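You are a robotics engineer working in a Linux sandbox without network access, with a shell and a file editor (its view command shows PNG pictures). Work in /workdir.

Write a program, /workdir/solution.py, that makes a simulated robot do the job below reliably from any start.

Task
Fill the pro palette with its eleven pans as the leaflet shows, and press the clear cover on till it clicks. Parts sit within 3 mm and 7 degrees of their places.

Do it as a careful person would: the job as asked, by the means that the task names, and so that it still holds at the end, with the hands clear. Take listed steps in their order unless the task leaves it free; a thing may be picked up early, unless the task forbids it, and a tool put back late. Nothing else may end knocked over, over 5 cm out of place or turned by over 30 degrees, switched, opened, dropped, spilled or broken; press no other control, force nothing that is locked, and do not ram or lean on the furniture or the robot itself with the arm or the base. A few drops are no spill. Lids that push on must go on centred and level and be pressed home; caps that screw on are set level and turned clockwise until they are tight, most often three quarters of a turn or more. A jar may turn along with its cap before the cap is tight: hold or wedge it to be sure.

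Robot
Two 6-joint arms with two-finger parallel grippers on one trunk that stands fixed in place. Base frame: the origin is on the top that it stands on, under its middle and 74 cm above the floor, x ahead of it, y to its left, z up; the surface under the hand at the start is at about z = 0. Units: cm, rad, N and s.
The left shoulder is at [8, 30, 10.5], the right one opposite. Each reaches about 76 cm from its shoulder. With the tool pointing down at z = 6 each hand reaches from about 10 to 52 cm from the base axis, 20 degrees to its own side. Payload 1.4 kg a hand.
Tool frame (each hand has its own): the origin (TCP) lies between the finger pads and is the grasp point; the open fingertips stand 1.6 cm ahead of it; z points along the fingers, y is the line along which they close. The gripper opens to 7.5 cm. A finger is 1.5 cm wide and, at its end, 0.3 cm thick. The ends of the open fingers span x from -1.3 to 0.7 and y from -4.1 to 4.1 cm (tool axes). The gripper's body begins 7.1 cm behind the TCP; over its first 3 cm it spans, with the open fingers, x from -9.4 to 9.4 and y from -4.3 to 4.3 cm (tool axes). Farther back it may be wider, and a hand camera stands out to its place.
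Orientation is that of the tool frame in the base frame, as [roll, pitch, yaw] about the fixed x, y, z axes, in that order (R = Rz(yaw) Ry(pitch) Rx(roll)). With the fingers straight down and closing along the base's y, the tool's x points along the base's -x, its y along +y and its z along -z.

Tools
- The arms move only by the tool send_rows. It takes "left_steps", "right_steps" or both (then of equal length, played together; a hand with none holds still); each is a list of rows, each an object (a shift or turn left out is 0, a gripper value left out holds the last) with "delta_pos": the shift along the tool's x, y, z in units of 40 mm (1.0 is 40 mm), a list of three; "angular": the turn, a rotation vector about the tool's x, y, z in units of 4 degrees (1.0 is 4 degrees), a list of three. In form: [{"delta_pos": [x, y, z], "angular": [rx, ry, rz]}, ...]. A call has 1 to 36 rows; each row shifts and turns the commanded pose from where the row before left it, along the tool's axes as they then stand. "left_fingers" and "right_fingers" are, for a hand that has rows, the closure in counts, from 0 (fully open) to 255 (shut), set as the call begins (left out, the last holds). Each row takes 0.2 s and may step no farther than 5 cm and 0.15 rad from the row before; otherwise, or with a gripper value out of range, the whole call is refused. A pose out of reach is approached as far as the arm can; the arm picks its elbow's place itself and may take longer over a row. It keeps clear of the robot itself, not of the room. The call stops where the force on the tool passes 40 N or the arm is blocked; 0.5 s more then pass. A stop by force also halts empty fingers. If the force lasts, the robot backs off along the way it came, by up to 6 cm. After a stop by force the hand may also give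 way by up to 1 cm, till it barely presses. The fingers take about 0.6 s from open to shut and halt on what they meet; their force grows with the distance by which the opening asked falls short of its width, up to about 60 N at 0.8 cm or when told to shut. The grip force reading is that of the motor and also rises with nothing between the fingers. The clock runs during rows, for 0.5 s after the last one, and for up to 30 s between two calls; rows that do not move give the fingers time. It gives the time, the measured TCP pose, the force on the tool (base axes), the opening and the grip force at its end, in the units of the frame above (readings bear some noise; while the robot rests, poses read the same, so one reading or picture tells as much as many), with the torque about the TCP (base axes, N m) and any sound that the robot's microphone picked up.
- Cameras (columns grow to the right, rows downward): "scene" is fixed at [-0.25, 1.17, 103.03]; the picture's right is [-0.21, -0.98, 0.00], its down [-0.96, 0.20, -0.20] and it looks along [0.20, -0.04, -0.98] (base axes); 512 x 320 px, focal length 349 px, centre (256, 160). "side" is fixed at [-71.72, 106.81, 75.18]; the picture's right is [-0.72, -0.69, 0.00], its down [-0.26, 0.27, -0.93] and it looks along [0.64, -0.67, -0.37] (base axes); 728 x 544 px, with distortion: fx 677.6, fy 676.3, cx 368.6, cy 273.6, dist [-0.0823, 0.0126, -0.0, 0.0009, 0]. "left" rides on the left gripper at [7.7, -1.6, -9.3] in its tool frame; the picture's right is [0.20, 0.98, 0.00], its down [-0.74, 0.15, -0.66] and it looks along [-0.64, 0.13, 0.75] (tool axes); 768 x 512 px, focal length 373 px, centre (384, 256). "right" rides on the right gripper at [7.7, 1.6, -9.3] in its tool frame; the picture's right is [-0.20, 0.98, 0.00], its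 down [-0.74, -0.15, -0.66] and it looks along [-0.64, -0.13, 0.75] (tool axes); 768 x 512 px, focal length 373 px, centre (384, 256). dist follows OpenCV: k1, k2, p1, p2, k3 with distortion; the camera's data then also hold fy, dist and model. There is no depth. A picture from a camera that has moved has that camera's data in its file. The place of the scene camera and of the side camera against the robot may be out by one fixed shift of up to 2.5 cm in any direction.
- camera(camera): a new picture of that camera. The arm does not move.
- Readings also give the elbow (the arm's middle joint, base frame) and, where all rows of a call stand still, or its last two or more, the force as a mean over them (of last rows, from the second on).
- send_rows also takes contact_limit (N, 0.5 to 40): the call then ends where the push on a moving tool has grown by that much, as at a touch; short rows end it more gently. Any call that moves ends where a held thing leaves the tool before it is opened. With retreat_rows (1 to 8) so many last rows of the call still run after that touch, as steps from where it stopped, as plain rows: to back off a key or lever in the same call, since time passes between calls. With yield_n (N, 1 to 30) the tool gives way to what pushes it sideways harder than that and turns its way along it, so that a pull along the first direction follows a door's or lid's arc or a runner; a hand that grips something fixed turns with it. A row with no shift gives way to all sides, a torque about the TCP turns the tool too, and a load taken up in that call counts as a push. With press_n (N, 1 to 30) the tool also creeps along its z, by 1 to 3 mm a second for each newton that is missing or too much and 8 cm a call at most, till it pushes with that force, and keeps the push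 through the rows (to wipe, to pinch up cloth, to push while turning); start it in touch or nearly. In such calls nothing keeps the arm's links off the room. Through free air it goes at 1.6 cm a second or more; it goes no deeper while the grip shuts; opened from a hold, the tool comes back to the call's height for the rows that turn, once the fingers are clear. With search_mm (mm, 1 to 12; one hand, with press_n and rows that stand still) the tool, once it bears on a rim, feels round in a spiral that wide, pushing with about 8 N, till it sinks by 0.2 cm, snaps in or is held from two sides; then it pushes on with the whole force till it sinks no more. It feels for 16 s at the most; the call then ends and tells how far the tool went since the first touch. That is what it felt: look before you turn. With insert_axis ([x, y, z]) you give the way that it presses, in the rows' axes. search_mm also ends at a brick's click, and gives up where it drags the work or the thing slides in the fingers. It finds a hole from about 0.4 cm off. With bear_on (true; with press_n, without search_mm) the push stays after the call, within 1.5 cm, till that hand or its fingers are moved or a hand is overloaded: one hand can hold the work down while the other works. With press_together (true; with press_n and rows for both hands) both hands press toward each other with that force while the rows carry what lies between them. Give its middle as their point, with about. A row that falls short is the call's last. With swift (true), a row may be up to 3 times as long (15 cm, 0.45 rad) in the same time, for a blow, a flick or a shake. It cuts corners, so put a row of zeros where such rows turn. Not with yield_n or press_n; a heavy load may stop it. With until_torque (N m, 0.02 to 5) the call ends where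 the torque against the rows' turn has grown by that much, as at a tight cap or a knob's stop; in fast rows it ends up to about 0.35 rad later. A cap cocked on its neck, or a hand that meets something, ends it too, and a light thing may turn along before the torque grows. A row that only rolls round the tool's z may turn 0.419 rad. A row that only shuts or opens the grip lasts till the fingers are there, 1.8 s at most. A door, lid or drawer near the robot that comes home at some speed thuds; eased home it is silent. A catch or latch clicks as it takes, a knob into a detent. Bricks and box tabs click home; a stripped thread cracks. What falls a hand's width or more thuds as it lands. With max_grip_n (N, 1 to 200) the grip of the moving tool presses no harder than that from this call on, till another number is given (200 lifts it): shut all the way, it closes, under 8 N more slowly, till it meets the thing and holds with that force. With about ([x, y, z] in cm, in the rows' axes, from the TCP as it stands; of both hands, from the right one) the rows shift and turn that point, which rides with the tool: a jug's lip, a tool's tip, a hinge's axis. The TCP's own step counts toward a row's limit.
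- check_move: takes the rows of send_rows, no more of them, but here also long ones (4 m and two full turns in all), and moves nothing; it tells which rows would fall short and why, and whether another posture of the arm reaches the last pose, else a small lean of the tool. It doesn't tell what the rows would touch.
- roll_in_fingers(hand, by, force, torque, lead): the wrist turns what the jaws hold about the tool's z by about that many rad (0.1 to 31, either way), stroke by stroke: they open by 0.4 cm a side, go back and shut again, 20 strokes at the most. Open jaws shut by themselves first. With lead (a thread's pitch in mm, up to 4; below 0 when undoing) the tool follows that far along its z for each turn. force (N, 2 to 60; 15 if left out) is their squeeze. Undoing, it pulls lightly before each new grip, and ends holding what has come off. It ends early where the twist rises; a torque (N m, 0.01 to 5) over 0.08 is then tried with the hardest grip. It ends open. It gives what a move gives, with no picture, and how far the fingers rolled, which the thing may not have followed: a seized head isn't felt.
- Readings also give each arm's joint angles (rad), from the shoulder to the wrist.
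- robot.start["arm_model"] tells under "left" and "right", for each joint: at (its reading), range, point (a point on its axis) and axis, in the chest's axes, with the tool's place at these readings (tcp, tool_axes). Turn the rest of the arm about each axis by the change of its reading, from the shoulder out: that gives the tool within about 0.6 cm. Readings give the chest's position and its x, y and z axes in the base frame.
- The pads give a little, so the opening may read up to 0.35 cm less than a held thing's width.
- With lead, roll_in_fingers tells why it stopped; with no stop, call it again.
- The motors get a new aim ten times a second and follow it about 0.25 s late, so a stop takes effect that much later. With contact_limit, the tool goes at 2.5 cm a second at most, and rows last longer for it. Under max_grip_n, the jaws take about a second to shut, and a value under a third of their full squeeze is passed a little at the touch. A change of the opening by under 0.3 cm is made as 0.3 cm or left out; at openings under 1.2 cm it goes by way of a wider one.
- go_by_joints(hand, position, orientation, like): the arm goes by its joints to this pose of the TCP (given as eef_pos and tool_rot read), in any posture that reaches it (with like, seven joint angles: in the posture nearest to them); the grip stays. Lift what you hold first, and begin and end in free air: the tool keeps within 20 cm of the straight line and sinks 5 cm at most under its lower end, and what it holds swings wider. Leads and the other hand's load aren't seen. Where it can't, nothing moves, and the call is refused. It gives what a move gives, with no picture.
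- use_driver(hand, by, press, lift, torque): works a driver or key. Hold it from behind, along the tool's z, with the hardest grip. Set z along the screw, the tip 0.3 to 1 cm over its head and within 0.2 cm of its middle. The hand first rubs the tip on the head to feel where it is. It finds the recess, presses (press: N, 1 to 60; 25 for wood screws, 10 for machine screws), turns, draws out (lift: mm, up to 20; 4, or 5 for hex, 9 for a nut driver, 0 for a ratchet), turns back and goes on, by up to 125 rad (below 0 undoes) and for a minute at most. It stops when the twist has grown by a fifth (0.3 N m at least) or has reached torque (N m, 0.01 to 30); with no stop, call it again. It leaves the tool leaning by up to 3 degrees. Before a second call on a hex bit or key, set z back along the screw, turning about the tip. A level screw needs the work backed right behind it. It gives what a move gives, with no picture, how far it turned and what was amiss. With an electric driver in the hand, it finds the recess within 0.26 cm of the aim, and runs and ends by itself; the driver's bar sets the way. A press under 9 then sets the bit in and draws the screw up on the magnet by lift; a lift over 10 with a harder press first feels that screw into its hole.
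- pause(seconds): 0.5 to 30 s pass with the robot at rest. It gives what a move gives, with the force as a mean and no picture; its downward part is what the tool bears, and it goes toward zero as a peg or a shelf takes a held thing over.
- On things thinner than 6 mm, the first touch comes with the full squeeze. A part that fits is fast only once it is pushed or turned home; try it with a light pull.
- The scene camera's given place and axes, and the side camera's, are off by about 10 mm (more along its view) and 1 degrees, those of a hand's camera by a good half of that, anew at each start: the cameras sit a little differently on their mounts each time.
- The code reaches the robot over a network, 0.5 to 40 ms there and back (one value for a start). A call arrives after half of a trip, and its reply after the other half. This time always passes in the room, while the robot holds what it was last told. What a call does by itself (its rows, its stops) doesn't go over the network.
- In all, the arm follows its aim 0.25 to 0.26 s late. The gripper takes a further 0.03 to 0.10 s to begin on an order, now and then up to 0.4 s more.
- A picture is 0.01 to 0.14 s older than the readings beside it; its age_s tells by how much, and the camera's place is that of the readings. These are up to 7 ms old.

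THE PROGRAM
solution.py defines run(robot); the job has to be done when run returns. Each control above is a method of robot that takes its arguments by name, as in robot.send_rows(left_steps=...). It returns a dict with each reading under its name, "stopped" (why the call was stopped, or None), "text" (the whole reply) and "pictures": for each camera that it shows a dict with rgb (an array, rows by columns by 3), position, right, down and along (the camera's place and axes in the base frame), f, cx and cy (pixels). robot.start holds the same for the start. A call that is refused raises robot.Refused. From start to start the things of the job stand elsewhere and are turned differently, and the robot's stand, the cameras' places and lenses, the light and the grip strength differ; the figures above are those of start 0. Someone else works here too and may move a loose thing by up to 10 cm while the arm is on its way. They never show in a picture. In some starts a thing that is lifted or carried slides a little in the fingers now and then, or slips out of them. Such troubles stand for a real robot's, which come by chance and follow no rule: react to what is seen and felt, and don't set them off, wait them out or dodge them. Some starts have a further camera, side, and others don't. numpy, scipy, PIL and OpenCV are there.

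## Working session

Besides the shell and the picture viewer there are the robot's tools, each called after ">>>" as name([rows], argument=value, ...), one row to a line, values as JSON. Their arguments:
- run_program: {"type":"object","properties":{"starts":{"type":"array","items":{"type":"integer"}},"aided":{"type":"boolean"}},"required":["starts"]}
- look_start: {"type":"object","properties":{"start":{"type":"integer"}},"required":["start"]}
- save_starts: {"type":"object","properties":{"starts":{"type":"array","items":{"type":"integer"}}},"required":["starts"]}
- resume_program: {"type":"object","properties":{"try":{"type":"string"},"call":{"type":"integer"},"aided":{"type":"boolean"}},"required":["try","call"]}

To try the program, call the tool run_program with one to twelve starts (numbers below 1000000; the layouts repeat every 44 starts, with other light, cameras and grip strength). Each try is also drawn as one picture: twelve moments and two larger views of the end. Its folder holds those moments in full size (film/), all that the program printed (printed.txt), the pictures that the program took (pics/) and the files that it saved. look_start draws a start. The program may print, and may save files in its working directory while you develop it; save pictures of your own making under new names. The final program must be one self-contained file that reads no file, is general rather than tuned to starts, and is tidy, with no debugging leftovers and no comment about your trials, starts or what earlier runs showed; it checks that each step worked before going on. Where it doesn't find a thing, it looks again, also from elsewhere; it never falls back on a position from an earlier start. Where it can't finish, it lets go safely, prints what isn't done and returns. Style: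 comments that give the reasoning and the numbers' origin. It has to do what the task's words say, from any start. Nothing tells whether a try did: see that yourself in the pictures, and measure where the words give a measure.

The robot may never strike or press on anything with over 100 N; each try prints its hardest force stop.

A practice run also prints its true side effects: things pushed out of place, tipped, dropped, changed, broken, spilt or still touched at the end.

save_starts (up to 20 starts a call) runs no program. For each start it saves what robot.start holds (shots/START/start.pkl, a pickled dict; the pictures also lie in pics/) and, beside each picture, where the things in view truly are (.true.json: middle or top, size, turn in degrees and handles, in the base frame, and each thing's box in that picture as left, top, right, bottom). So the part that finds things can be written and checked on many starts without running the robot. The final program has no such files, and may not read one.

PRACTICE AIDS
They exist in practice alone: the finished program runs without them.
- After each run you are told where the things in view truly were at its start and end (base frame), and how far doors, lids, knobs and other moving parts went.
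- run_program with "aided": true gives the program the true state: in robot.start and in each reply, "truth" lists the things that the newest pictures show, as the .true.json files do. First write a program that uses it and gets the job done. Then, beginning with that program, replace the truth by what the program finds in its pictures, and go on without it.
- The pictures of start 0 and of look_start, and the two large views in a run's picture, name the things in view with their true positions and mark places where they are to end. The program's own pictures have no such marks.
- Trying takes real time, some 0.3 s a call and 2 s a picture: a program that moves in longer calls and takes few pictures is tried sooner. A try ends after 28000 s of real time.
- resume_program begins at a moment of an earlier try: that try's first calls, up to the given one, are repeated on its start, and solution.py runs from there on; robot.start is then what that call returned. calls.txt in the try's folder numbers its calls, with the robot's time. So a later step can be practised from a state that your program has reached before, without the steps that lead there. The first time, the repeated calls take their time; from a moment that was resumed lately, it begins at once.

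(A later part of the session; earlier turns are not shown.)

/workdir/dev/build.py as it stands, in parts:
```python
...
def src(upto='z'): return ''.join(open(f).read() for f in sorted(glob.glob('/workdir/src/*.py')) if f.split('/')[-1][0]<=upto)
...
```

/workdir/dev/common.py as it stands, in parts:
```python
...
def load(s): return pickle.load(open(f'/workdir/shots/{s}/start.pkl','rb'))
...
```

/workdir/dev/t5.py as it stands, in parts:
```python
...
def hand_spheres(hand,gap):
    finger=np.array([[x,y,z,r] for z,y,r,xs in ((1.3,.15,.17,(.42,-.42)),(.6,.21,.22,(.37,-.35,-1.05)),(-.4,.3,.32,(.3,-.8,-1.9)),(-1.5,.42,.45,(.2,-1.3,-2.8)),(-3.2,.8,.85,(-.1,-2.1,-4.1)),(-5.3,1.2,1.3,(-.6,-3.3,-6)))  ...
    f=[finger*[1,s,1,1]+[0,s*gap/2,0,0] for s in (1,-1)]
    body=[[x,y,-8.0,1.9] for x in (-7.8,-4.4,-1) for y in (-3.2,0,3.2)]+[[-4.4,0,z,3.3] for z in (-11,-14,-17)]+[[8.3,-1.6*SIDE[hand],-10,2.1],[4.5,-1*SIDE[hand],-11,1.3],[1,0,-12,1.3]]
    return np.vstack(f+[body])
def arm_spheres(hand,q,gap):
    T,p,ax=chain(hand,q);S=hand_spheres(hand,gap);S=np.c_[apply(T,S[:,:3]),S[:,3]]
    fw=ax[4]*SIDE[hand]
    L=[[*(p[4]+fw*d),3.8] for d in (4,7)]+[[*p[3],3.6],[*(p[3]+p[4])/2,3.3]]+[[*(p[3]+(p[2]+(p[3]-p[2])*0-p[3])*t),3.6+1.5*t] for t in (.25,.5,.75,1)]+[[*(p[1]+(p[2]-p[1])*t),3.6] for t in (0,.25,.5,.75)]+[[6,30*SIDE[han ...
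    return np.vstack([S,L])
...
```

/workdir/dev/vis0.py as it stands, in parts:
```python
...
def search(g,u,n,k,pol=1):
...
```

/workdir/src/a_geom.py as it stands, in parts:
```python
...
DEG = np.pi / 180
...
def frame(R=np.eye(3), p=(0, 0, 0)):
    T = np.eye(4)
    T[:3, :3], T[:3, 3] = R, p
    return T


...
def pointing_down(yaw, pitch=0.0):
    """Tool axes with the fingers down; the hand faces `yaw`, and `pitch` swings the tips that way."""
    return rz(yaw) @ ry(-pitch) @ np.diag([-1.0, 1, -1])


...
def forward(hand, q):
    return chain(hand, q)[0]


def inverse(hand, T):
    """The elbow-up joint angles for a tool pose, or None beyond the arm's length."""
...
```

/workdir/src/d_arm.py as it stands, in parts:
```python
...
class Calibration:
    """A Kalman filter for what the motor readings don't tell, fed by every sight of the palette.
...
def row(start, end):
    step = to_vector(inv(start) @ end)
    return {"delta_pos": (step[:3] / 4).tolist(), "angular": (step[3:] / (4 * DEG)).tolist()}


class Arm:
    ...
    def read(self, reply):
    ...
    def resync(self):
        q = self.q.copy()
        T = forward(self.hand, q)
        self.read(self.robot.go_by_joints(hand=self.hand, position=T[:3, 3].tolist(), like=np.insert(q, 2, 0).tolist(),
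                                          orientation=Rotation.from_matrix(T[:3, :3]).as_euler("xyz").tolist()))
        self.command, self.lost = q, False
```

```bash
cd /workdir && cat src/e_find.py; cat dev/build.py dev/common.py dev/t5.py
```

```text
# ---------------------------------------------------------------- finding things

class View:
    """A hand-camera picture, white-balanced on the grey fingers, with the readings that go with it."""

    def __init__(self, arm, rgb):
        self.hand, self.calibration, self.q, self.slack = arm.hand, arm.calibration, arm.q, arm.slack
        self.mask = finger_mask(self.calibration.mount(self.hand), arm.gap)
        image = prepare(rgb)
        white = image[:400][cv2.erode(self.mask, np.ones((25, 25), np.uint8))[:400] > 0].mean(0)
        self.image = image * (white.mean() / white)
        self.light = np.percentile(self.image[self.mask == 0].mean(1), 85)

    @property
    def camera(self):
        q = self.q + self.calibration.error(self.hand, self.q, self.slack)
        return forward(self.hand, q) @ self.calibration.mount(self.hand)

    def linear(self):
        """Blur mixes light, not pixel values: at this gamma a colour's edge shows where it truly is."""
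        return 200 * (np.maximum(self.image, 0) / 200) ** 1.6

    def on_plane(self, pixels, z):
        """Where the rays through these pixels meet a level plane (far off if they miss it)."""
        camera = self.camera
        rays = np.c_[(pixels - CENTRE) / FOCAL, np.ones(len(pixels))] @ camera[:3, :3].T
        return camera[:3, 3] + rays * (z - camera[2, 3]) / np.minimum(rays[:, 2:], -0.01)

    def scan(self, evidence, points, weights, places, yaws):
        """For a model stood at each yaw and place on the table, the evidence at its points."""
        back = inv(self.camera)
        evidence = (evidence * (self.mask == 0)).astype(np.float32)
        origins = apply(back, np.c_[places, np.zeros(len(places))]).astype(np.float32)
        scores = []
        for yaw in yaws:
            P = origins[:, None] + (points @ (back[:3, :3] @ rz(yaw)).T).astype(np.float32)
            u = np.where(P[..., 2:] > 2, project(P), -9).astype(np.float32)
            scores.append(cv2.remap(evidence, u[..., 0], u[..., 1], cv2.INTER_NEAREST) @ weights)
        return np.array(scores)


def workplace(step):
    """Places on the table that an arm can reach (60 cm from its axis, with the hand tilted out)."""
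    places = grid(np.arange(-6, 64, step), span(72, step))
    reach = np.min([np.linalg.norm(places - shoulder(hand)[:2], axis=1) for hand in SIDE], 0)
    return places[(reach < 60) & (reach > 8)]


def best_places(scores, places, yaws, count):
    """The best (score, place, yaw) of a scan, clearly apart from each other."""
    scores, best = scores.copy(), []
    for _ in range(count):
        i, j = np.unravel_index(scores.argmax(), scores.shape)
        best.append((scores[i, j], places[j], yaws[i]))
        scores[np.ix_(np.abs(wrap(yaws - yaws[i], np.pi)) < 0.4, np.linalg.norm(places - places[j], axis=1) < 4)] = -np.inf
    return best


def spread_of(fit):
    """How well the picture alone fixes a fit's place (cm)."""
    return np.sqrt(np.trace(np.linalg.inv(fit.information + np.diag([1e-2] * 3 + [1e2] * 3))[:3, :3]))


def palette_edges(pans, eye):
    """The palette's outline as seen from `eye` (its frame), its empty wells and its seated pans."""
    rims = [(INSERT_HALF, 0, 0.4), (CASE_HALF, -CASE_EDGE, 0.5), (CASE_HALF, BOARD_TOP - PALETTE_TOP, 2.2)]
    rims = [Edges(*rectangle(*half, z, 20, corner), GREY) for half, z, corner in rims]
    # On each side only the rim that stands out farthest, seen from there, meets the light board.
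    outermost = np.argmax([((rim.points - eye) * rim.out).sum(1) / (eye[2] - rim.points[:, 2]) for rim in rims], 0)
    edges = rims[0][outermost == 0] + rims[1][outermost == 1] + rims[2][outermost == 2]
    for pan in pans:
        if pan.seated:  # it has play in its well, so it counts for less than the well would
            points, out = pan.outline(-PAN_RIM)
            edges += Edges(apply(pan.seat, points), out, -chroma(pan.colour))[::3]
        else:
            points, out = pan.outline(WELL_PLAY, SEAT_DEPTH - PAN_HEIGHT)
            edges += Edges(apply(pan.seat, points), out, GREY)
    return edges


def fit_palette(view, pans, guess, mask, reaches):
    edges = palette_edges(pans, inv(guess)[:3, 3])
    behind_pans = np.zeros_like(mask)
    for pan in pans:
        if pan.seated:
            cover_up(behind_pans, apply(guess @ pan.seat, pan.hull(0.1)))
    edges = edges[visible(behind_pans, edges.in_picture(guess)[0]) | (edges.points[:, 2] > 0)]
    return Fit(view.image, mask, edges, guess, [1, 1, 1, 0.06, 0.06, 0.06], reaches, view.light / 100)


def refit_palette(view, pans, guess, mask):
    """The palette's fit from a guess that may be 3 cm and 8 degrees out."""
    edges = palette_edges(pans, inv(guess)[:3, 3])[::3]
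    turned = [guess @ frame(rz(yaw)) for yaw in span(8, 2) * DEG]
    guess = slide(view.image, mask, edges, turned, grid(span(3, 0.25), span(3, 0.25), span(2.4, 1.2)), 2, 0.04)
    return fit_palette(view, pans, guess, mask, (10, 7, 5, 3, 2, 2))


def find_palette(view, pans):
    """A dark oblong with a light surround, proved by its wells. Returns its fit, or None."""
    dark = np.clip((0.62 - cv2.GaussianBlur(view.image[..., 0], (0, 0), 3) / view.light) / 0.15, -1, 1)
    inside = np.c_[grid(span(5.4, 1.8), span(8.4, 2.1)), np.full(63, PALETTE_TOP)]
    around = rectangle(CASE_HALF[0] + 2.2, CASE_HALF[1] + 2.2, BOARD_TOP + 1, 12, 0.5)[0]
    weights = np.r_[np.full(len(inside), 0.6 / len(inside)), np.full(len(around), -0.4 / len(around))]
    places, yaws = workplace(1.5), np.arange(-90, 90, 10) * DEG
    for score, place, yaw in best_places(view.scan(dark, np.vstack([inside, around]), weights, places, yaws), places, yaws, 2):
        for turn in (0, np.pi) if score > 0.45 else ():
            fit = refit_palette(view, pans, inv(view.camera) @ frame(rz(yaw + turn), (*place, PALETTE_TOP)), view.mask)
            if fit.match > 0.68 and fit.seen > 200:
                return fit
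    return None


def find_leaflet(views):
    """The leaflet's pose, from its pattern of dark pictures in all these views; or None."""
    left, up = grid(span(27, 1.5), np.arange(1.5, 26, 1.5)).T
    printed = sum(dark * (left > a) * (left < b) * (up > c) * (up < d) for a, b, c, d, dark in LEAFLET_PRINT)
    points, weights = on_leaflet(left, up), (printed - printed.mean()) / np.sum((printed - printed.mean()) ** 2)
    darkness = []
    for view in views:
        grey = cv2.GaussianBlur(view.image.mean(2), (0, 0), 3)
        darkness.append(np.clip(1 - grey / np.maximum(cv2.dilate(grey, np.ones((91, 91), np.uint8)), 1), 0, 0.6) - 0.15)
    places, yaws = grid(np.arange(36, 62, 1.5), span(48, 1.5)), span(12, 6) * DEG
    for step in (0.4, None):
        scores = sum(view.scan(dark, points, weights, places, yaws) for view, dark in zip(views, darkness))
        score, place, yaw = best_places(scores, places, yaws, 1)[0]
        if step:
            places, yaws = place + grid(span(2, step), span(2, step)), yaw + span(4.5, 1.5) * DEG
    return frame(rz(yaw), (*place, 0)), score


def fit_cover(view, guess, spread, reaches):
    """Fits both edges of the gold band; the clear body itself hardly shows."""
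    inner = np.array(CASE_HALF) - BAND_WIDTH
    edges = Edges(*rectangle(*CASE_HALF, 0, 30, 0.5), -chroma(GOLD)) + Edges(*rectangle(*inner, 0, 30, 0.5), chroma(GOLD))
    return Fit(view.image, view.mask, edges, guess, spread, reaches, view.light / 120)


def find_cover(view, places, height):
    """A thin gold frame at about this height. Returns its fit, or None."""
    gold = (view.image @ chroma(GOLD).astype(np.float32)) / (view.image.mean(2) + 20)
    band = np.clip(cv2.morphologyEx(cv2.GaussianBlur(gold, (0, 0), 1), cv2.MORPH_TOPHAT, np.ones((23, 23), np.uint8)) / 0.09 - 0.4, 0, 1)
    points = rectangle(*CASE_HALF, height, 16, 0.5)[0]
    weights, yaws = np.full(len(points), 1 / len(points)), np.arange(-90, 90, 6) * DEG
    wide, narrow = (cv2.GaussianBlur(cv2.dilate(band, np.ones((k, k), np.uint8)), (0, 0), k / 4) - 0.3 for k in (19, 7))
    best = None
    for score, place, yaw in best_places(view.scan(wide, points, weights, places, yaws), places, yaws, 4):
        if score < 0.12:
            break
        near, turns = place + grid(span(1.6, 0.2), span(1.6, 0.2)), yaw + span(6, 1.5) * DEG
        _, place, yaw = best_places(view.scan(narrow, points, weights, near, turns), near, turns, 1)[0]
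        guess = inv(view.camera) @ frame(rz(yaw), (*place, height))
        fit = fit_cover(view, guess, [1, 1, 0.6, 0.06, 0.06, 0.08], (16, 12, 8, 5, 3, 2, 2))
        if fit.match > 0.65 and fit.seen > 100 and spread_of(fit) < 0.5:
            if best is None or fit.match ** 2 * fit.seen > best.match ** 2 * best.seen:
                best = fit
    return best


def tint(colour):
    """A colour's hue and saturation as a point in a plane, whatever its brightness."""
    r, g, b = colour / max(np.mean(colour), 1)
    return np.array([r - (g + b) / 2, 0.866 * (g - b)])


def tint_error(pan, colour):
    """Under 1 for the pan's own colour: hue holds to a few degrees and saturation to a tenth."""
    own = tint(pan.colour)
    return np.linalg.norm(tint(colour) - own) / (0.06 + 0.24 * np.linalg.norm(own))


def inlay_edges(pan):
    return Edges(*pan.outline(-PAN_RIM), -chroma(pan.colour))


def fit_pan(view, pan, guess, shift_by, lift_by, tilt_by, reaches):
    """Fits the edge between a pan's colour and its metal rim."""
    spread = [shift_by, shift_by, lift_by, tilt_by, tilt_by, 1e-3 if pan.is_round else 0.3]
    weakest = 0.6 + 0.025 * np.linalg.norm(pan.colour - pan.colour.mean())
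    fit = Fit(view.linear, view.mask, inlay_edges(pan), guess, spread, reaches, weakest)
    inner = project(apply(fit.pose, pan.outline(-0.7)[0]))
    inner = inner[visible(view.mask, inner)]
    if len(inner) < 10 or fit.seen < 16 or tint_error(pan, np.median(sample(view.image, inner[None])[0], 0)) > 1:
        fit.match = 0.0
    return fit


def even_patches(view):
    """The outline and colour of each patch of even colour, at three tolerances."""
    soft = cv2.GaussianBlur(view.image, (0, 0), 0.9)
    slope = np.hypot(cv2.Sobel(soft, cv2.CV_32F, 1, 0), cv2.Sobel(soft, cv2.CV_32F, 0, 1)).max(2) / 8 / view.light
    for limit in (0.018, 0.009, 0.04):
        even = cv2.morphologyEx(((slope < limit) & (view.mask == 0)).astype(np.uint8), cv2.MORPH_OPEN, np.ones((2, 2), np.uint8))
        _, labels, boxes, _ = cv2.connectedComponentsWithStats(even, connectivity=4)
        for label, (x, y, w, h, area) in enumerate(boxes):
            if label and 20 < area < 60000 and area > 0.25 * w * h:
                patch = labels[y:y + h, x:x + w] == label
                outline = cv2.convexHull(cv2.findNonZero(patch.astype(np.uint8)))[:, 0] + [x, y]
                yield outline, np.median(soft[y:y + h, x:x + w][patch], 0)


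def find_pans(view, pans, ground, hidden):
    """Each of these pans that shows in the view, with its pose in the base frame.

    ground(point) is the height of what a pan would lie on there; hidden(eye, point) rules out
    places behind the leaflet, whose print shows pans too.
    """
    camera, found = view.camera, {}
    for outline, colour in even_patches(view):
        for pan in pans:
            if tint_error(pan, colour) > 1 or (pan in found and found[pan].match > 0.9):
                continue
            middle = view.on_plane(outline, BOARD_TOP + PAN_HEIGHT).mean(0)
            top = ground(middle) + PAN_HEIGHT
            (x, y), size, angle = cv2.minAreaRect(view.on_plane(outline, top)[:, :2].astype(np.float32))
            middle = np.array([x, y, top])
            distance = np.linalg.norm(middle - camera[:3, 3])
            # The patch lacks the blurred border, some 3 px wide.
            scale = (np.sort(size) + 6 * distance / FOCAL) / (2 * np.array(pan.half))
            if distance > 60 or scale[0] < 0.45 or scale[1] < 0.6 or scale.max() > 1.8 or hidden(camera[:3, 3], middle):
                continue
            guess = inv(camera) @ frame(rz((angle + 90 * (size[0] > size[1])) * DEG), middle)
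            fit = fit_lying_pan(view, pan, guess)
            if fit.match > max(0.72, found[pan].match if pan in found else 0):
                found[pan] = fit
    return {pan: camera @ fit.pose for pan, fit in found.items()}


def fit_lying_pan(view, pan, guess):
    """Most pans lie flat, but one may lean on the board's edge or on the rim of a well."""
    reach = int(np.clip(0.45 * FOCAL / guess[2, 3], 4, 12))
    reaches = (reach, reach, (reach + 2) // 2, 2, 2)
    flat = fit_pan(view, pan, guess, 1, 0.4, 0.015, reaches)
    free = fit_pan(view, pan, flat.pose, 1, 0.5, 0.3, reaches[2:])
    if flat.match > 0.85 and (free.match < flat.match - 0.1 or tilt_of(view.camera @ free.pose) < 5 * DEG):
        return flat
    for way in np.arange(4) * np.pi / 2 if free.match < 0.9 else ():
        leaning = guess @ to_pose([0, 0, 0, 0.45 * np.cos(way), 0.45 * np.sin(way), 0])
        free = max(free, fit_pan(view, pan, leaning, 1, 0.5, 0.3, reaches), key=lambda fit: fit.match)
    return free if tilt_of(view.camera @ free.pose) < 55 * DEG else flat
import sys,glob
def src(upto='z'): return ''.join(open(f).read() for f in sorted(glob.glob('/workdir/src/*.py')) if f.split('/')[-1][0]<=upto)
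if __name__=='__main__':
    s=src(sys.argv[2] if len(sys.argv)>2 else 'z')
    if len(sys.argv)>1 and sys.argv[1]!='-': s+='\n\n'+open(sys.argv[1]).read()
    open('/workdir/solution.py','w').write(s);print(len(s.split('\n')),'lines')
import json,pickle,numpy as np
def load(s): return pickle.load(open(f'/workdir/shots/{s}/start.pkl','rb'))
def truth(s):
    T={}
    for c in ['scene','right','left','side']:
        try:
            for t in json.load(open(f'/workdir/shots/{s}/pics/000_{c}.true.json'))['things']: T[t['name']]=t
        except FileNotFoundError: pass
    return T
import cv2
def mont(ims,n,path,scale=1,lab=True):
    ims=[np.ascontiguousarray(i) for i in ims]
    if scale!=1: ims=[cv2.resize(i,None,fx=scale,fy=scale,interpolation=cv2.INTER_AREA if scale<1 else cv2.INTER_CUBIC) for i in ims]
    H=max(i.shape[0] for i in ims);W=max(i.shape[1] for i in ims)
    ims=[np.pad(i,((0,H-i.shape[0]),(0,W-i.shape[1]),(0,0))) for i in ims]
    if lab:
        for k,i in enumerate(ims): cv2.putText(i,str(k if lab is True else lab[k]),(5,20),0,0.6,(255,0,0),2)
    ims+=[ims[0]*0]*(-len(ims)%n)
    cv2.imwrite(path,np.vstack([np.hstack(ims[i:i+n]) for i in range(0,len(ims),n)])[:,:,::-1])
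def runlog(n):
    import glob
    return pickle.load(open(glob.glob(f'/workdir/runs/{n:03d}_*/log.pkl')[0],'rb'))
from build import src
from common import *
exec(src('d'));np.set_printoptions(precision=2,suppress=True,linewidth=170)
def hand_spheres(hand,gap):
    finger=np.array([[x,y,z,r] for z,y,r,xs in ((1.3,.15,.17,(.42,-.42)),(.6,.21,.22,(.37,-.35,-1.05)),(-.4,.3,.32,(.3,-.8,-1.9)),(-1.5,.42,.45,(.2,-1.3,-2.8)),(-3.2,.8,.85,(-.1,-2.1,-4.1)),(-5.3,1.2,1.3,(-.6,-3.3,-6))) for x in xs])
    f=[finger*[1,s,1,1]+[0,s*gap/2,0,0] for s in (1,-1)]
    body=[[x,y,-8.0,1.9] for x in (-7.8,-4.4,-1) for y in (-3.2,0,3.2)]+[[-4.4,0,z,3.3] for z in (-11,-14,-17)]+[[8.3,-1.6*SIDE[hand],-10,2.1],[4.5,-1*SIDE[hand],-11,1.3],[1,0,-12,1.3]]
    return np.vstack(f+[body])
def arm_spheres(hand,q,gap):
    T,p,ax=chain(hand,q);S=hand_spheres(hand,gap);S=np.c_[apply(T,S[:,:3]),S[:,3]]
    fw=ax[4]*SIDE[hand]
    L=[[*(p[4]+fw*d),3.8] for d in (4,7)]+[[*p[3],3.6],[*(p[3]+p[4])/2,3.3]]+[[*(p[3]+(p[2]+(p[3]-p[2])*0-p[3])*t),3.6+1.5*t] for t in (.25,.5,.75,1)]+[[*(p[1]+(p[2]-p[1])*t),3.6] for t in (0,.25,.5,.75)]+[[6,30*SIDE[hand],3.5,4]]
    return np.vstack([S,L])
ims=[]
for s,crop in ((27,(0,0,728,544)),(9,(0,0,728,544))):
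    d=load(s);p=d['pictures']['side'];im=cv2.resize(p['rgb'],None,fx=1,fy=1).copy()
    R=np.array([p['right'],p['down'],p['along']]);K=np.array([[p['f'],0,p['cx']],[0,p.get('fy',p['f']),p['cy']],[0,0,1]])
    S=np.vstack([arm_spheres(h,np.array(d[h+'_joint angles'])[[0,1,3,4,5,6]],7.5) for h in SIDE]+[[[0,0,2,5.2],[0,0,7,3.8]]+[[-.33*(z-8),0,z,2.2] for z in (12,18,24,30,36,42)]])
    Pc=(S[:,:3]-p['position'])@R.T;u=cv2.projectPoints(Pc,np.zeros(3),np.zeros(3),K,np.array(p.get('dist',np.zeros(5)),float))[0][:,0]
    for (x,y),r,z in zip(u,S[:,3],Pc[:,2]): cv2.circle(im,(int(x*16),int(y*16)),int(16*r*p['f']/z),(255,0,0),1,cv2.LINE_AA,4)
    ims.append(im)
mont(ims,2,'a.png',1)
im=load(41)['pictures']['scene']['rgb'];mont([im[0:140,200:440]],1,'b.png',5,lab=False)
```

View /workdir/start0/pics/000_scene.png

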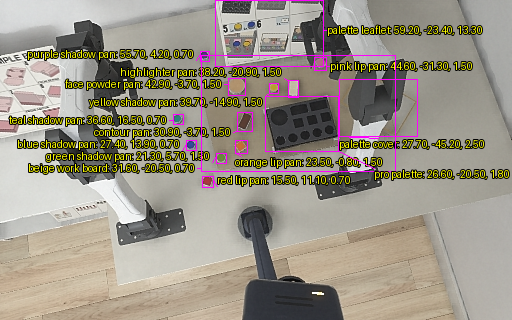

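View /workdir/start0/pics/000_side.png

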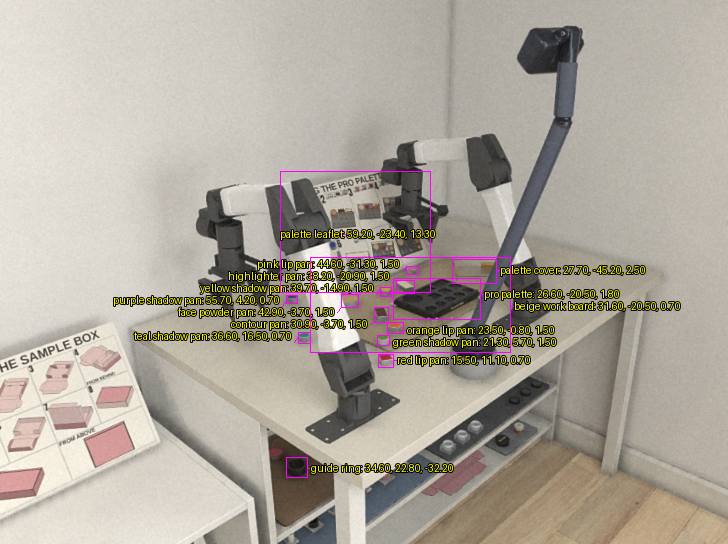

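```bash
cd /workdir && cat dev/x_common.py dev/e6.py dev/t8.py dev/v2.py dev/pr.sh; ls runs; ls runs/011_start0; python -c "
import json
print(json.dumps(json.load(open('shots/0/pics/000_scene.true.json')))[:2500])"
```

```text
import pickle
np.set_printoptions(precision=3,suppress=True,linewidth=170)
class X:
    def __init__(s,robot,state=None):
        s.robot=robot;s.cal=Calibration();s.pans=make_pans();s.log=[];s.truth={}
        s.arms={h:Arm(robot,h,s.cal) for h in SIDE}
        if state:
            d,c,sl=pickle.load(open(state,'rb'));s.cal.__dict__.update(d);s.arms['right'].command=c;s.arms['right'].slack=sl;s.n=0;return
        for h in SIDE:
            f=fit_mount(h,prepare(robot.start['pictures'][h]['rgb']),7.5);s.cal.mounts[h]=inv(f.pose)
        s.tr(robot.start);s.cal.place_palette(shift(*s.truth['pro palette']['centre']));s.n=0
    def tr(s,r):
        for t in r.get('truth',[]): s.truth[t['name']]=t
    def pan(s,n): return [p for p in s.pans if p.name.startswith(n)][0]
    def truepose(s,pan):
        t=s.truth[pan.name+' pan'];return frame(rz((t['yaw']+90)*DEG),np.array(t['centre'])+[0,0,.7])
    def look(s,a,tag='',held=None,wide=False):
        r=s.robot.camera(camera=a.hand);s.tr(r);rgb=r['pictures'][a.hand]['rgb'];s.im=prepare(rgb);s.mask=finger_mask(s.cal.mount(a.hand),a.gap)
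        m=s.mask.copy()
        if held: cover_up(m,apply(inv(s.cal.mount(a.hand))@held[1],held[0].corners(.15)))
        seen,H=s.cal.predict(a.hand,a.q,a.slack);e=palette_edges(s.pans,inv(seen)[:3,3]);g=seen
        for p in s.pans:
            if p.seated: cover_up(m,apply(seen@p.well@shift(z=PAN_HEIGHT-WELL_DEPTH),p.corners(.1)))
        if wide:
            sp=np.arange(-3,3.1,.2)
            g=slide(s.im,m,e,[(seen@frame(rz(y)),grid(sp,sp,[-1.5,0,1.5])) for y in np.arange(-8,9,2)*DEG],2,.04)[0][1]
        f=Fit(s.im,m,e,g,[1,1,1,.05,.05,.05],(12,8,5,3,2,2) if wide else (7,4,2,2))
        d=to_vector(inv(seen)@f.pose);before=a.tool
        if f.match>.5 and f.seen>60: s.cal.update(a.hand,a.q,a.slack,f)
        d=to_vector(inv(before)@a.tool)
        print(f'[{s.n}] {tag} pal match {f.match:.2f}/{f.seen} tool corr mm',d[:3]*10,'deg',d[3:]/DEG);s.n+=1
        s.log.append(dict(tag=tag,hand=a.hand,rgb=rgb,q=a.q,slack=a.slack,cmd=a.command,gap=a.gap,pal=f.pose,info=f.information,match=f.match,cam=a.camera,mount=s.cal.mount(a.hand),reply={k:v for k,v in a.reply.items() if k!='pictures'}))
        pickle.dump(s.log,open('log.pkl','wb'))
    def fitpan(s,pan,guess,spread,reaches=(10,6,3,2,2)):
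        f=Fit(s.im,s.mask,inlay_edges(pan,pan.colour),guess,spread,reaches);return f
    def inhand(s,a,pan,G):
        M=s.cal.mount(a.hand);f=s.fitpan(pan,inv(M)@G,[.3,.3,.3,.1,.1,1e-3 if pan.is_round else .1]);G2=M@f.pose
        d=to_vector(inv(G)@G2);w=inv(s.cal.palette@pan.well)@a.tool@G2@shift(z=-PAN_HEIGHT);v=to_vector(w)
        print(f'    inhand {f.match:.2f}/{f.seen} change mm',d[:3]*10,d[3:]/DEG,'| bottom in well mm',v[:3]*10,'tilt',w[:2,2]/DEG,'yaw %.1f'%(wrap(yaw_of(w),np.pi/2)/DEG))
        return G2
def brief(r,h): return [l for l in r['text'].split('\n') if not l.startswith(('left_','right_','chest'))],r['stopped'],r[h+'_ft_force'],r[h+'_finger_gap']
def said(a): return [l for l in a.reply['text'].split('\n') if not l.startswith(('left_','right_','chest','elbow','right joints'))],a.reply.get('right_mean force'),a.reply['right_ft_force']
def run(robot):
    x=X(robot,'/workdir/runs/011_start0/state.pkl');a=x.arms['right']
    for n in ('high','contour','face','orange'): x.pan(n).seated=True
    T=frame(rz(-46*DEG),(28.4,-44.9,2.8));R=pointing_down(-46*DEG)
    a.line(shift(z=3)@a.tool);a.swing(frame(R,T[:3,3]+[-1,1,7]),gap=6);x.look(a,'pre')
    e=cover_edges();f=Fit(x.im,x.mask,e,inv(a.camera)@T,[1,1,.3,.02,.02,.05],(14,8,5,3,2,2));T=a.camera@f.pose;print(f.match,f.seen,to_vector(T))
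    goal=T@frame(pointing_down(0),(0,0,TIP+.3));a.line(shift(z=2)@goal,settle=0);a.line(goal,step=.4);a.line(goal);print(a.tool[:3,3]-goal[:3,3])
    G=inv(a.tool)@T;a.grip(0,rows=6,max_grip_n=50);print(a.gap);a.line(shift(z=4.5)@a.tool,step=1)
    def inhand(G,tag):
        x.look(a,tag);M=x.cal.mount('right');f=Fit(x.im,x.mask,e,inv(M)@G,[.3,.3,.3,.05,.05,.05],(12,6,3,2,2));G2=M@f.pose;d=to_vector(inv(G)@G2)
        w=inv(x.cal.palette)@a.tool@G2@shift(z=-COVER_HEIGHT)
        print(f'    inhand {f.match:.2f}/{f.seen}',d[:3]*10,d[3:]/DEG,'|',w[:3,3]*10,w[:2,2]/DEG,'%.2f'%(wrap(yaw_of(w),np.pi)/DEG),np.sqrt(np.diag(np.linalg.inv(f.information))));return G2
    G=inhand(G,'lifted')
    tg=lambda h,o=(0,0):x.cal.palette@shift(*o,h+COVER_HEIGHT)@inv(G)
    a.swing(tg(2.5));G=inhand(G,'above')
    a.line(tg(1.1),step=.5);G=inhand(G,'hover')
    for i in range(2): a.line(tg(.3),step=.3)
    G=inhand(G,'hover2')
    a.line(tg(-.5),step=.2);print(said(a));G=inhand(G,'down')
    a.line(tg(-1.2),step=.2);print(said(a));G=inhand(G,'down2')
    for p in (8,15,22,30):
        a.send([a.command]*8,press_n=p);print(p,said(a));G=inhand(G,'press');print(x.truth['palette cover']);a.resync()
    a.grip(6);a.line(shift(z=5)@a.tool,step=1);x.look(a,'end')
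from build import src
from common import *
exec(src('e'));np.set_printoptions(precision=2,suppress=True,linewidth=170)
import time,types
MM=pickle.load(open('mounts.pkl','rb'));pans=make_pans();tt=0;ims=[];n=0;E=[]
for (s,h),M in MM.items():
    if s==27: continue
    d=load(s);cal=Calibration();cal.mounts[h]=M;arm=Arm(types.SimpleNamespace(start=d),h,cal);v=View(arm,d['pictures'][h]['rgb']);tr=truth(s)
    lf=tr['palette leaflet'];LF=frame(rz((lf['yaw']+90)*DEG),lf['centre'][:2]+[0])@shift(-9.9)
    def hidden(e,p):
        e,p=apply(inv(LF),[e,p]);f=lambda p:p[0]-p[2]*np.tan(LEAFLET_LEAN)
        if f(p)<0: return False
        return abs((e+(p-e)*f(e)/(f(e)-f(p)))[1])<23
    t=time.time();F=find_pans(v,pans,lambda p:.4,hidden);tt+=time.time()-t
    th={t['name']:t for t in json.load(open(f'/workdir/shots/{s}/pics/000_{h}.true.json'))['things']}
    for p in pans:
        t=th.get(p.name);vis=False
        if t and 'box' in t:
            l,tp,r,b=t['box'];vis=not(l<1 or tp<1 or r>766 or v.mask[tp:b,l:r].any())
        if p in F:
            e=F[p][:3,3]-tr[p.name]['centre']-[0,0,.7];n+=1;E.append(np.r_[e,tilt_of(F[p])/DEG-tr[p.name]['tilt']])
            if np.linalg.norm(e)>4 or abs(E[-1][3])>9:
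                print('far',s,h,p.name,e,round(tilt_of(F[p])/DEG),tr[p.name]['tilt']);u=project(apply(inv(v.camera),F[p][:3,3])).astype(int);ims.append(cv2.resize(d['pictures'][h]['rgb'][max(u[1]-50,0):u[1]+50,max(u[0]-50,0):u[0]+50],(160,160)))
        elif vis: print('miss',s,h,p.name,t['centre'],t['tilt']);ims.append(cv2.resize(d['pictures'][h]['rgb'][max(tp-8,0):b+8,max(l-8,0):r+8],(160,160)))
print(n,tt/len(MM),np.std(E,0));mont(ims,8,'a.png')
from common import *
import sys
L=runlog(int(sys.argv[1]));idx=[int(i) for i in sys.argv[2].split(',')]
x0,y0,x1,y1=[int(v) for v in sys.argv[3].split(',')] if len(sys.argv)>3 else (230,40,550,300)
n=int(sys.argv[4]) if len(sys.argv)>4 else 3
mont([L[i]['rgb'][y0:y1,x0:x1] for i in idx],n,'/workdir/dev/a.png',1400/n/(x1-x0),lab=[f"{i} {L[i]['tag']}" for i in idx])
grep -v "^left_\|^right_\|^chest\|^elbow\|pal match 0.9\|pal match 1" /workdir/runs/$1_*/printed.txt | cut -c1-330 | sed 's/the commanded pose is now the measured one/SYNC/; s/stopped in row . (right hand)://; s/the right tool went since the first touch/went/; s/it sank and bears again, or is held from two sides/SANK/;s/change mm//;s/bottom in well mm//'
004_start0
005_start0
006_start0
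007_start0
008_start0
008_start5
009_start0
010_start0
011_start0
012_start0
calls.txt
film
film.png
log.pkl
pics
printed.txt
solution.py
state.pkl
{"time_s": 0.0, "things": [{"name": "face powder pan", "centre": [42.9, -3.7, 1.5], "size": [5.2, 5.2, 1.4], "yaw": 77.0, "tilt": 0, "foot_top_z": [0.8, 2.2], "box": [228, 78, 245, 95]}, {"name": "contour pan", "centre": [30.9, -3.7, 1.5], "size": [5.2, 2.8, 1.4], "yaw": 144.0, "tilt": 0, "foot_top_z": [0.8, 2.2], "box": [237, 112, 252, 131]}, {"name": "highlighter pan", "centre": [38.2, -20.9, 1.5], "size": [5.2, 2.8, 1.4], "yaw": -17.0, "tilt": 0, "foot_top_z": [0.8, 2.2], "box": [288, 80, 298, 97]}, {"name": "red lip pan", "centre": [15.5, 11.1, 0.7], "size": [2.8, 2.8, 1.4], "yaw": -119.0, "tilt": 0, "foot_top_z": [0.0, 1.4], "box": [202, 176, 213, 187]}, {"name": "pink lip pan", "centre": [44.6, -31.3, 1.5], "size": [2.8, 2.8, 1.4], "yaw": -70.0, "tilt": 0, "foot_top_z": [0.8, 2.2], "box": [314, 57, 326, 70]}, {"name": "orange lip pan", "centre": [23.5, -0.8, 1.5], "size": [2.8, 2.8, 1.4], "yaw": -67.0, "tilt": 0, "foot_top_z": [0.8, 2.2], "box": [235, 140, 247, 153]}, {"name": "teal shadow pan", "centre": [36.6, 16.5, 0.7], "size": [2.8, 2.8, 1.4], "yaw": 113.0, "tilt": 0, "foot_top_z": [0.0, 1.4], "box": [173, 114, 183, 124]}, {"name": "purple shadow pan", "centre": [55.7, 4.2, 0.7], "size": [2.8, 2.8, 1.4], "yaw": -41.0, "tilt": 0, "foot_top_z": [0.0, 1.4], "box": [200, 51, 209, 61]}, {"name": "green shadow pan", "centre": [21.3, 5.7, 1.5], "size": [2.8, 2.8, 1.4], "yaw": 70.0, "tilt": 0, "foot_top_z": [0.8, 2.2], "box": [216, 153, 226, 163]}, {"name": "blue shadow pan", "centre": [27.4, 13.9, 0.7], "size": [2.8, 2.8, 1.4], "yaw": 90.0, "tilt": 0, "foot_top_z": [0.0, 1.4], "box": [186, 140, 196, 150]}, {"name": "yellow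 shadow pan", "centre": [39.7, -14.9, 1.5], "size": [2.8, 2.8, 1.4], "yaw": 11.0, "tilt": 0, "foot_top_z": [0.8, 2.2], "box": [269, 83, 278, 93]}, {"name": "palette cover", "centre": [27.7, -45.2, 2.5], "size": [19.6, 13.2, 3.4], "yaw": -136.0, "tilt": 0, "foot_top_z": [0.8, 4.2], "box": [339, 79, 417, 136]}, {"name": "beige work board", "centre": [31.6, -20.5, 0.7], "size": [56.0, 28.0, 1.4], "yaw": -90.0, "tilt": 0, "foot_top_z": [0.0, 1.4], "box": [201, 55, 395, 171]}, {"name": "pro palette", "centre": [26.6, -20.5, 1.8], "size": [19.6, 13.2, 2.0], "yaw": -90.0, "tilt": 0, "foot_top_z": [0.8, 2.8], "box": [265, 96, 338, 151]}, {"name": "palette leaflet", "centre": [59.2, -23.4, 13.3], "size": [42.0, 19.3, 26.5], "yaw": -93.0, "tilt": 0, "foot_top_z": [0.0, 26.5], "box": [215, 0, 323, 66]}, {"name": "guide ring", "centre": [34.6, 22
```

```bash
cd /workdir/dev && cat > e7.py <<'EOF'
import pickle,re
def run(robot):
    cal=Calibration();a=Arm(robot,'right',cal);a.resync();h='right';out=[]
    def pose(sw,r,z,roll,pitch=0): return frame(pointing_down((sw+roll)*DEG,pitch*DEG),(6+r*np.cos(sw*DEG),-30+r*np.sin(sw*DEG),z))
    def probe(tag,P):
        P=[forward(h,a.command)]+P
        r=robot.check_move(right_steps=[row(x,y) for x,y in zip(P,P[1:])]);t=r['text'];out.append((tag,P[1:],t));print(tag,t[:260].replace('\n',' | '))
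    for z in (3,8,13):
        for roll in (0,45,90,-45,-90):
            probe(('in',z,roll),[pose(0,28,z,roll)]+[pose(0,r,z,roll) for r in range(26,3,-1)])
    for pitch in (-15,-30):
        probe(('inp',3,pitch),[pose(0,28,3,0)]+[pose(0,r,3,0,pitch) for r in range(26,3,-1)])
    for r in (20,26,30,36,42):
        for roll in (0,-90,90):
            probe(('post',r,roll),[pose(0,r,4,0),pose(40,r,4,roll)]+[pose(s,r,4,roll) for s in range(44,110,2)])
    pickle.dump(out,open('probe.pkl','wb'))
EOF
python build.py e7.py d
```

```text
634 lines
```

>>> run_program(starts=[0], aided=true)

```text
start 0: the program ran to its end; ended at 1 s after 33 calls; force stops 0; side effects: none; picture: runs/013_start0/film.png
truly, at the start (base frame, cm): face powder pan middle [42.9, -3.7, 1.5], turned 77.0 degrees; contour pan middle [30.9, -3.7, 1.5], turned 144.0 degrees; highlighter pan middle [38.2, -20.9, 1.5], turned -17.0 degrees; red lip pan middle [15.5, 11.1, 0.7], turned -119.0 degrees; pink lip pan middle [44.6, -31.3, 1.5], turned -70.0 degrees; orange lip pan middle [23.5, -0.8, 1.5], turned -67.0 degrees; teal shadow pan middle [36.6, 16.5, 0.7], turned 113.0 degrees; purple shadow pan middle [55.7, 4.2, 0.7], turned -41.0 degrees; green shadow pan middle [21.3, 5.7, 1.5], turned 70.0 degrees; blue shadow pan middle [27.4, 13.9, 0.7], turned 90.0 degrees; yellow shadow pan middle [39.7, -14.9, 1.5], turned 11.0 degrees; palette cover middle [27.7, -45.2, 2.5], turned -136.0 degrees; beige work board middle [31.6, -20.5, 0.7], turned -90.0 degrees; pro palette middle [26.6, -20.5, 1.8], turned -90.0 degrees; palette leaflet middle [59.2, -23.4, 13.3], turned -93.0 degrees; guide ring middle [34.6, 22.8, -32.2], turned -90.0 degrees
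truly, at the end (base frame, cm): face powder pan middle [42.9, -3.7, 1.5], turned 77.0 degrees; contour pan middle [30.9, -3.7, 1.5], turned 144.0 degrees; highlighter pan middle [38.2, -20.9, 1.5], turned -17.0 degrees; red lip pan middle [15.5, 11.1, 0.7], turned -119.0 degrees; pink lip pan middle [44.6, -31.3, 1.5], turned -70.0 degrees; orange lip pan middle [23.5, -0.8, 1.5], turned -67.0 degrees; teal shadow pan middle [36.6, 16.5, 0.7], turned 113.0 degrees; purple shadow pan middle [55.7, 4.2, 0.7], turned -41.0 degrees; green shadow pan middle [21.3, 5.7, 1.5], turned 70.0 degrees; blue shadow pan middle [27.4, 13.9, 0.7], turned 90.0 degrees; yellow shadow pan middle [39.7, -14.9, 1.5], turned 11.0 degrees; palette cover middle [27.7, -45.2, 2.5], turned -136.0 degrees; beige work board middle [31.6, -20.5, 0.7], turned -90.0 degrees; pro palette middle [26.6, -20.5, 1.8], turned -90.0 degrees; palette leaflet middle [59.2, -23.4, 13.3], turned -93.0 degrees; guide ring middle [34.6, 22.8, -32.2], turned -90.0 degrees
23, 24, 25, 26, 27, 28, 29, 30, 31, 32, 33, 34, 35 (row 23: the arm would meet the robot's body; short by 0.8 cm and 0.035 rad; no clear posture reaches the last pose from here)
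('post', 26, -90) right hand would fall short: row 23, 24, 25, 26, 27, 28, 29, 30, 31, 32, 33, 34, 35 (row 23: the arm would meet the robot's body; short by 0.9 cm and 0.035 rad; no clear posture reaches the last pose from here)
('post', 26, 90) right hand would fall short: row 21, 22, 23, 24, 25, 26, 27, 28, 29, 30, 31, 32, 33, 34, 35 (row 21: the arm would meet the robot's body; short by 0.9 cm and 0.035 rad; no clear posture reaches the last pose from here)
('post', 30, 0) right hand would fall short: row 23, 24, 25, 26, 27, 28, 29, 30, 31, 32, 33, 34, 35 (row 23: the arm would meet the robot's body; short by 0.9 cm and 0.035 rad; no clear posture reaches the last pose from here)
('post', 30, -90) right hand would fall short: row 24, 25, 26, 27, 28, 29, 30, 31, 32, 33, 34, 35 (row 24: the arm would meet the robot's body; short by 0.8 cm and 0.035 rad; no clear posture reaches the last pose from here)
('post', 30, 90) right hand would fall short: row 22, 23, 24, 25, 26, 27, 28, 29, 30, 31, 32, 33, 34, 35 (row 22: the arm would meet the robot's body; short by 1.2 cm and 0.035 rad; no clear posture reaches the last pose from here)
('post', 36, 0) right hand would fall short: row 27, 28, 29, 30, 31, 32, 33, 34, 35 (row 27: the arm would meet the robot's body; short by 0.8 cm and 0.017 rad; no clear posture reaches the last pose from here)
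('post', 36, -90) right hand would fall short: row 27, 28, 29, 30, 31, 32, 33, 34, 35 (row 27: the arm would meet the robot's body; short by 1.1 cm and 0.035 rad; no clear posture reaches the last pose from here)
('post', 36, 90) right hand would fall short: row 21, 22, 23, 24, 25, 26, 27, 28, 29, 30, 31, 32, 33, 34, 35 (row 21: the arm would meet the robot's body; short by 1.1 cm and 0.035 rad; no clear posture reaches the last pose from here)
('post', 42, 0) right hand would fall short: row 30, 31, 32, 33, 34, 35 (row 30: the arm would meet the robot's body; short by 1.2 cm and 0.035 rad; no clear posture reaches the last pose from here)
('post', 42, -90) every row is in reach
('post', 42, 90) right hand would fall short: row 31, 32, 33, 34, 35 (row 31: the arm would meet the robot's body; short by 0.6 cm and 0.017 rad; no clear posture reaches the last pose from here; it does with the tool turned by [-0.157, 0.506, 0.0] rad about the base axes)
```

```bash
cd /workdir/dev && cat > t9.py <<'EOF'
from build import src
from common import *
import re
exec(src('d'));np.set_printoptions(precision=2,suppress=True,linewidth=170)
exec(open('t5.py').read().split('ims=[]')[0].split('linewidth=170)')[1])
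post=np.array([[0,0,0,5.2],[0,0,3,5],[0,0,7,3.8]]+[[-.33*(z-8),0,z,2.2] for z in range(10,45,2)])
def gap(A,B):
    d=np.linalg.norm(A[:,None,:3]-B[None,:,:3],axis=2)-A[:,None,3]-B[None,:,3];i,j=np.unravel_index(d.argmin(),d.shape);return round(d.min(),1),int(i),int(j)
for tag,P,t in pickle.load(open('../runs/013_start0/probe.pkl','rb')):
    m=re.search(r'\(row (\d+): ([^;]*)',t)
    if not m: print(tag,t);continue
    k=int(m[1])-1;o=[]
    for T in P[max(k-1,0):k+1]:
        q=inverse('right',T)
        if q is None: o.append(None);continue
        S=arm_spheres('right',q,7.5);n=len(hand_spheres('right',7.5))
        o.append(gap(S,post) if tag[0]=='post' else gap(S[:n+2],S[-5:]))
    print(tag,k,'r %.0f'%np.hypot(P[k][0,3]-6,P[k][1,3]+30),m[2],o,q if tag[0]!='post' else '')
print(n)
EOF
python t9.py
```

```text
('in', 3, 0) 12 r 15 the arm would meet the robot's body [(np.float64(0.7), 46, 0), (np.float64(-0.1), 46, 0)] [ 0.   -0.23  2.42  0.96  1.57 -0.  ]
('in', 3, 45) 16 r 11 the arm would meet the robot's body [(np.float64(0.8), 46, 0), (np.float64(0.4), 46, 0)] [ 0.22 -0.46  2.56  1.05  1.57 -0.57]
('in', 3, 90) 15 r 12 the arm would meet the robot's body [(np.float64(1.6), 14, 0), (np.float64(0.7), 14, 0)] [ 0.35 -0.55  2.6   1.09  1.57 -1.22]
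('in', 3, -45) 18 r 9 the arm would meet the robot's body [(np.float64(1.5), 40, 0), (np.float64(0.6), 40, 0)] [-0.25 -0.56  2.6   1.1   1.57  0.53]
('in', 3, -90) 15 r 12 the arm would meet the robot's body [(np.float64(1.6), 31, 0), (np.float64(0.7), 31, 0)] [-0.35 -0.55  2.6   1.09  1.57  1.22]
('in', 8, 0) 15 r 12 the arm would meet the robot's body [(np.float64(-0.2), 46, 1), (np.float64(-0.8), 46, 1)] [ 0.   -0.42  2.33  1.23  1.57 -0.  ]
('in', 8, 45) 17 r 10 the arm would meet the robot's body [(np.float64(1.3), 46, 1), (np.float64(0.8), 46, 1)] [ 0.23 -0.55  2.4   1.29  1.57 -0.55]
('in', 8, 90) 16 r 11 the arm would meet the robot's body [(np.float64(1.0), 14, 0), (np.float64(0.1), 14, 0)] [ 0.38 -0.62  2.43  1.33  1.57 -1.19]
('in', 8, -45) 18 r 9 the arm would meet the robot's body [(np.float64(1.3), 28, 0), (np.float64(0.4), 28, 0)] [-0.25 -0.59  2.42  1.32  1.57  0.53]
('in', 8, -90) 16 r 11 the arm would meet the robot's body [(np.float64(1.0), 31, 0), (np.float64(0.1), 31, 0)] [-0.38 -0.62  2.43  1.33  1.57  1.19]
('in', 13, 0) 21 r 6 joint 4 at its end (1 is at the shoulder) [(np.float64(-0.7), 46, 2), (np.float64(-1.1), 46, 2)] [ 0.   -0.66  2.24  1.56  1.57 -0.  ]
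('in', 13, 45) 18 r 9 the arm would meet the robot's body [(np.float64(1.7), 0, 0), (np.float64(0.9), 0, 0)] [ 0.25 -0.57  2.21  1.5   1.57 -0.53]
('in', 13, 90) 17 r 10 joint 4 at its end (1 is at the shoulder) [(np.float64(1.6), 1, 0), (np.float64(0.7), 1, 0)] [ 0.41 -0.64  2.24  1.54  1.57 -1.16]
('in', 13, -45) 18 r 9 the arm would meet the robot's body [(np.float64(1.7), 17, 0), (np.float64(0.9), 17, 0)] [-0.25 -0.57  2.21  1.5   1.57  0.53]
('in', 13, -90) 17 r 10 joint 4 at its end (1 is at the shoulder) [(np.float64(1.6), 18, 0), (np.float64(0.7), 18, 0)] [-0.41 -0.64  2.24  1.54  1.57  1.16]
('inp', 3, -15) 15 r 12 the arm would meet the robot's body [(np.float64(0.7), 46, 1), (np.float64(0.0), 46, 1)] [ 0.   -0.07  2.37  1.11  1.57 -0.  ]
('inp', 3, -30) 18 r 9 the arm would meet the robot's body [(np.float64(-0.4), 46, 1), (np.float64(-1.1), 46, 1)] [ 0.    0.1   2.35  1.21  1.57 -0.  ]
('post', 20, 0) 22 r 20 the arm would meet the robot's body [(np.float64(1.2), 16, 2), (np.float64(0.6), 16, 2)] 
('post', 20, -90) every row is in reach
('post', 20, 90) 20 r 20 the arm would meet the robot's body [(np.float64(2.1), 33, 2), (np.float64(1.5), 33, 2)] 
('post', 26, 0) 22 r 26 the arm would meet the robot's body [(np.float64(0.6), 15, 2), (np.float64(-0.4), 15, 2)] 
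('post', 26, -90) 22 r 26 the arm would meet the robot's body [(np.float64(-0.4), 46, 4), (np.float64(-1.2), 46, 5)] 
('post', 26, 90) 20 r 26 the arm would meet the robot's body [(np.float64(1.0), 34, 2), (np.float64(0.3), 34, 2)] 
('post', 30, 0) 22 r 30 the arm would meet the robot's body [(np.float64(0.8), 14, 2), (np.float64(-0.2), 14, 2)] 
('post', 30, -90) 23 r 30 the arm would meet the robot's body [(np.float64(-0.5), 46, 5), (np.float64(-1.5), 46, 5)] 
('post', 30, 90) 21 r 30 the arm would meet the robot's body [(np.float64(0.5), 35, 2), (np.float64(-0.3), 35, 3)] 
('post', 36, 0) 26 r 36 the arm would meet the robot's body [(np.float64(0.8), 2, 1), (np.float64(0.3), 2, 1)] 
('post', 36, -90) 26 r 36 the arm would meet the robot's body [(np.float64(0.8), 19, 1), (np.float64(-0.3), 19, 1)] 
('post', 36, 90) 20 r 36 the arm would meet the robot's body [(np.float64(2.1), 16, 2), (np.float64(1.1), 16, 2)] 
('post', 42, 0) 29 r 42 the arm would meet the robot's body [(np.float64(0.1), 46, 5), (np.float64(-0.7), 46, 5)] 
('post', 42, -90) every row is in reach
('post', 42, 90) 30 r 42 the arm would meet the robot's body [(np.float64(-0.7), 54, 12), (np.float64(-1.5), 54, 12)] 
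49
```

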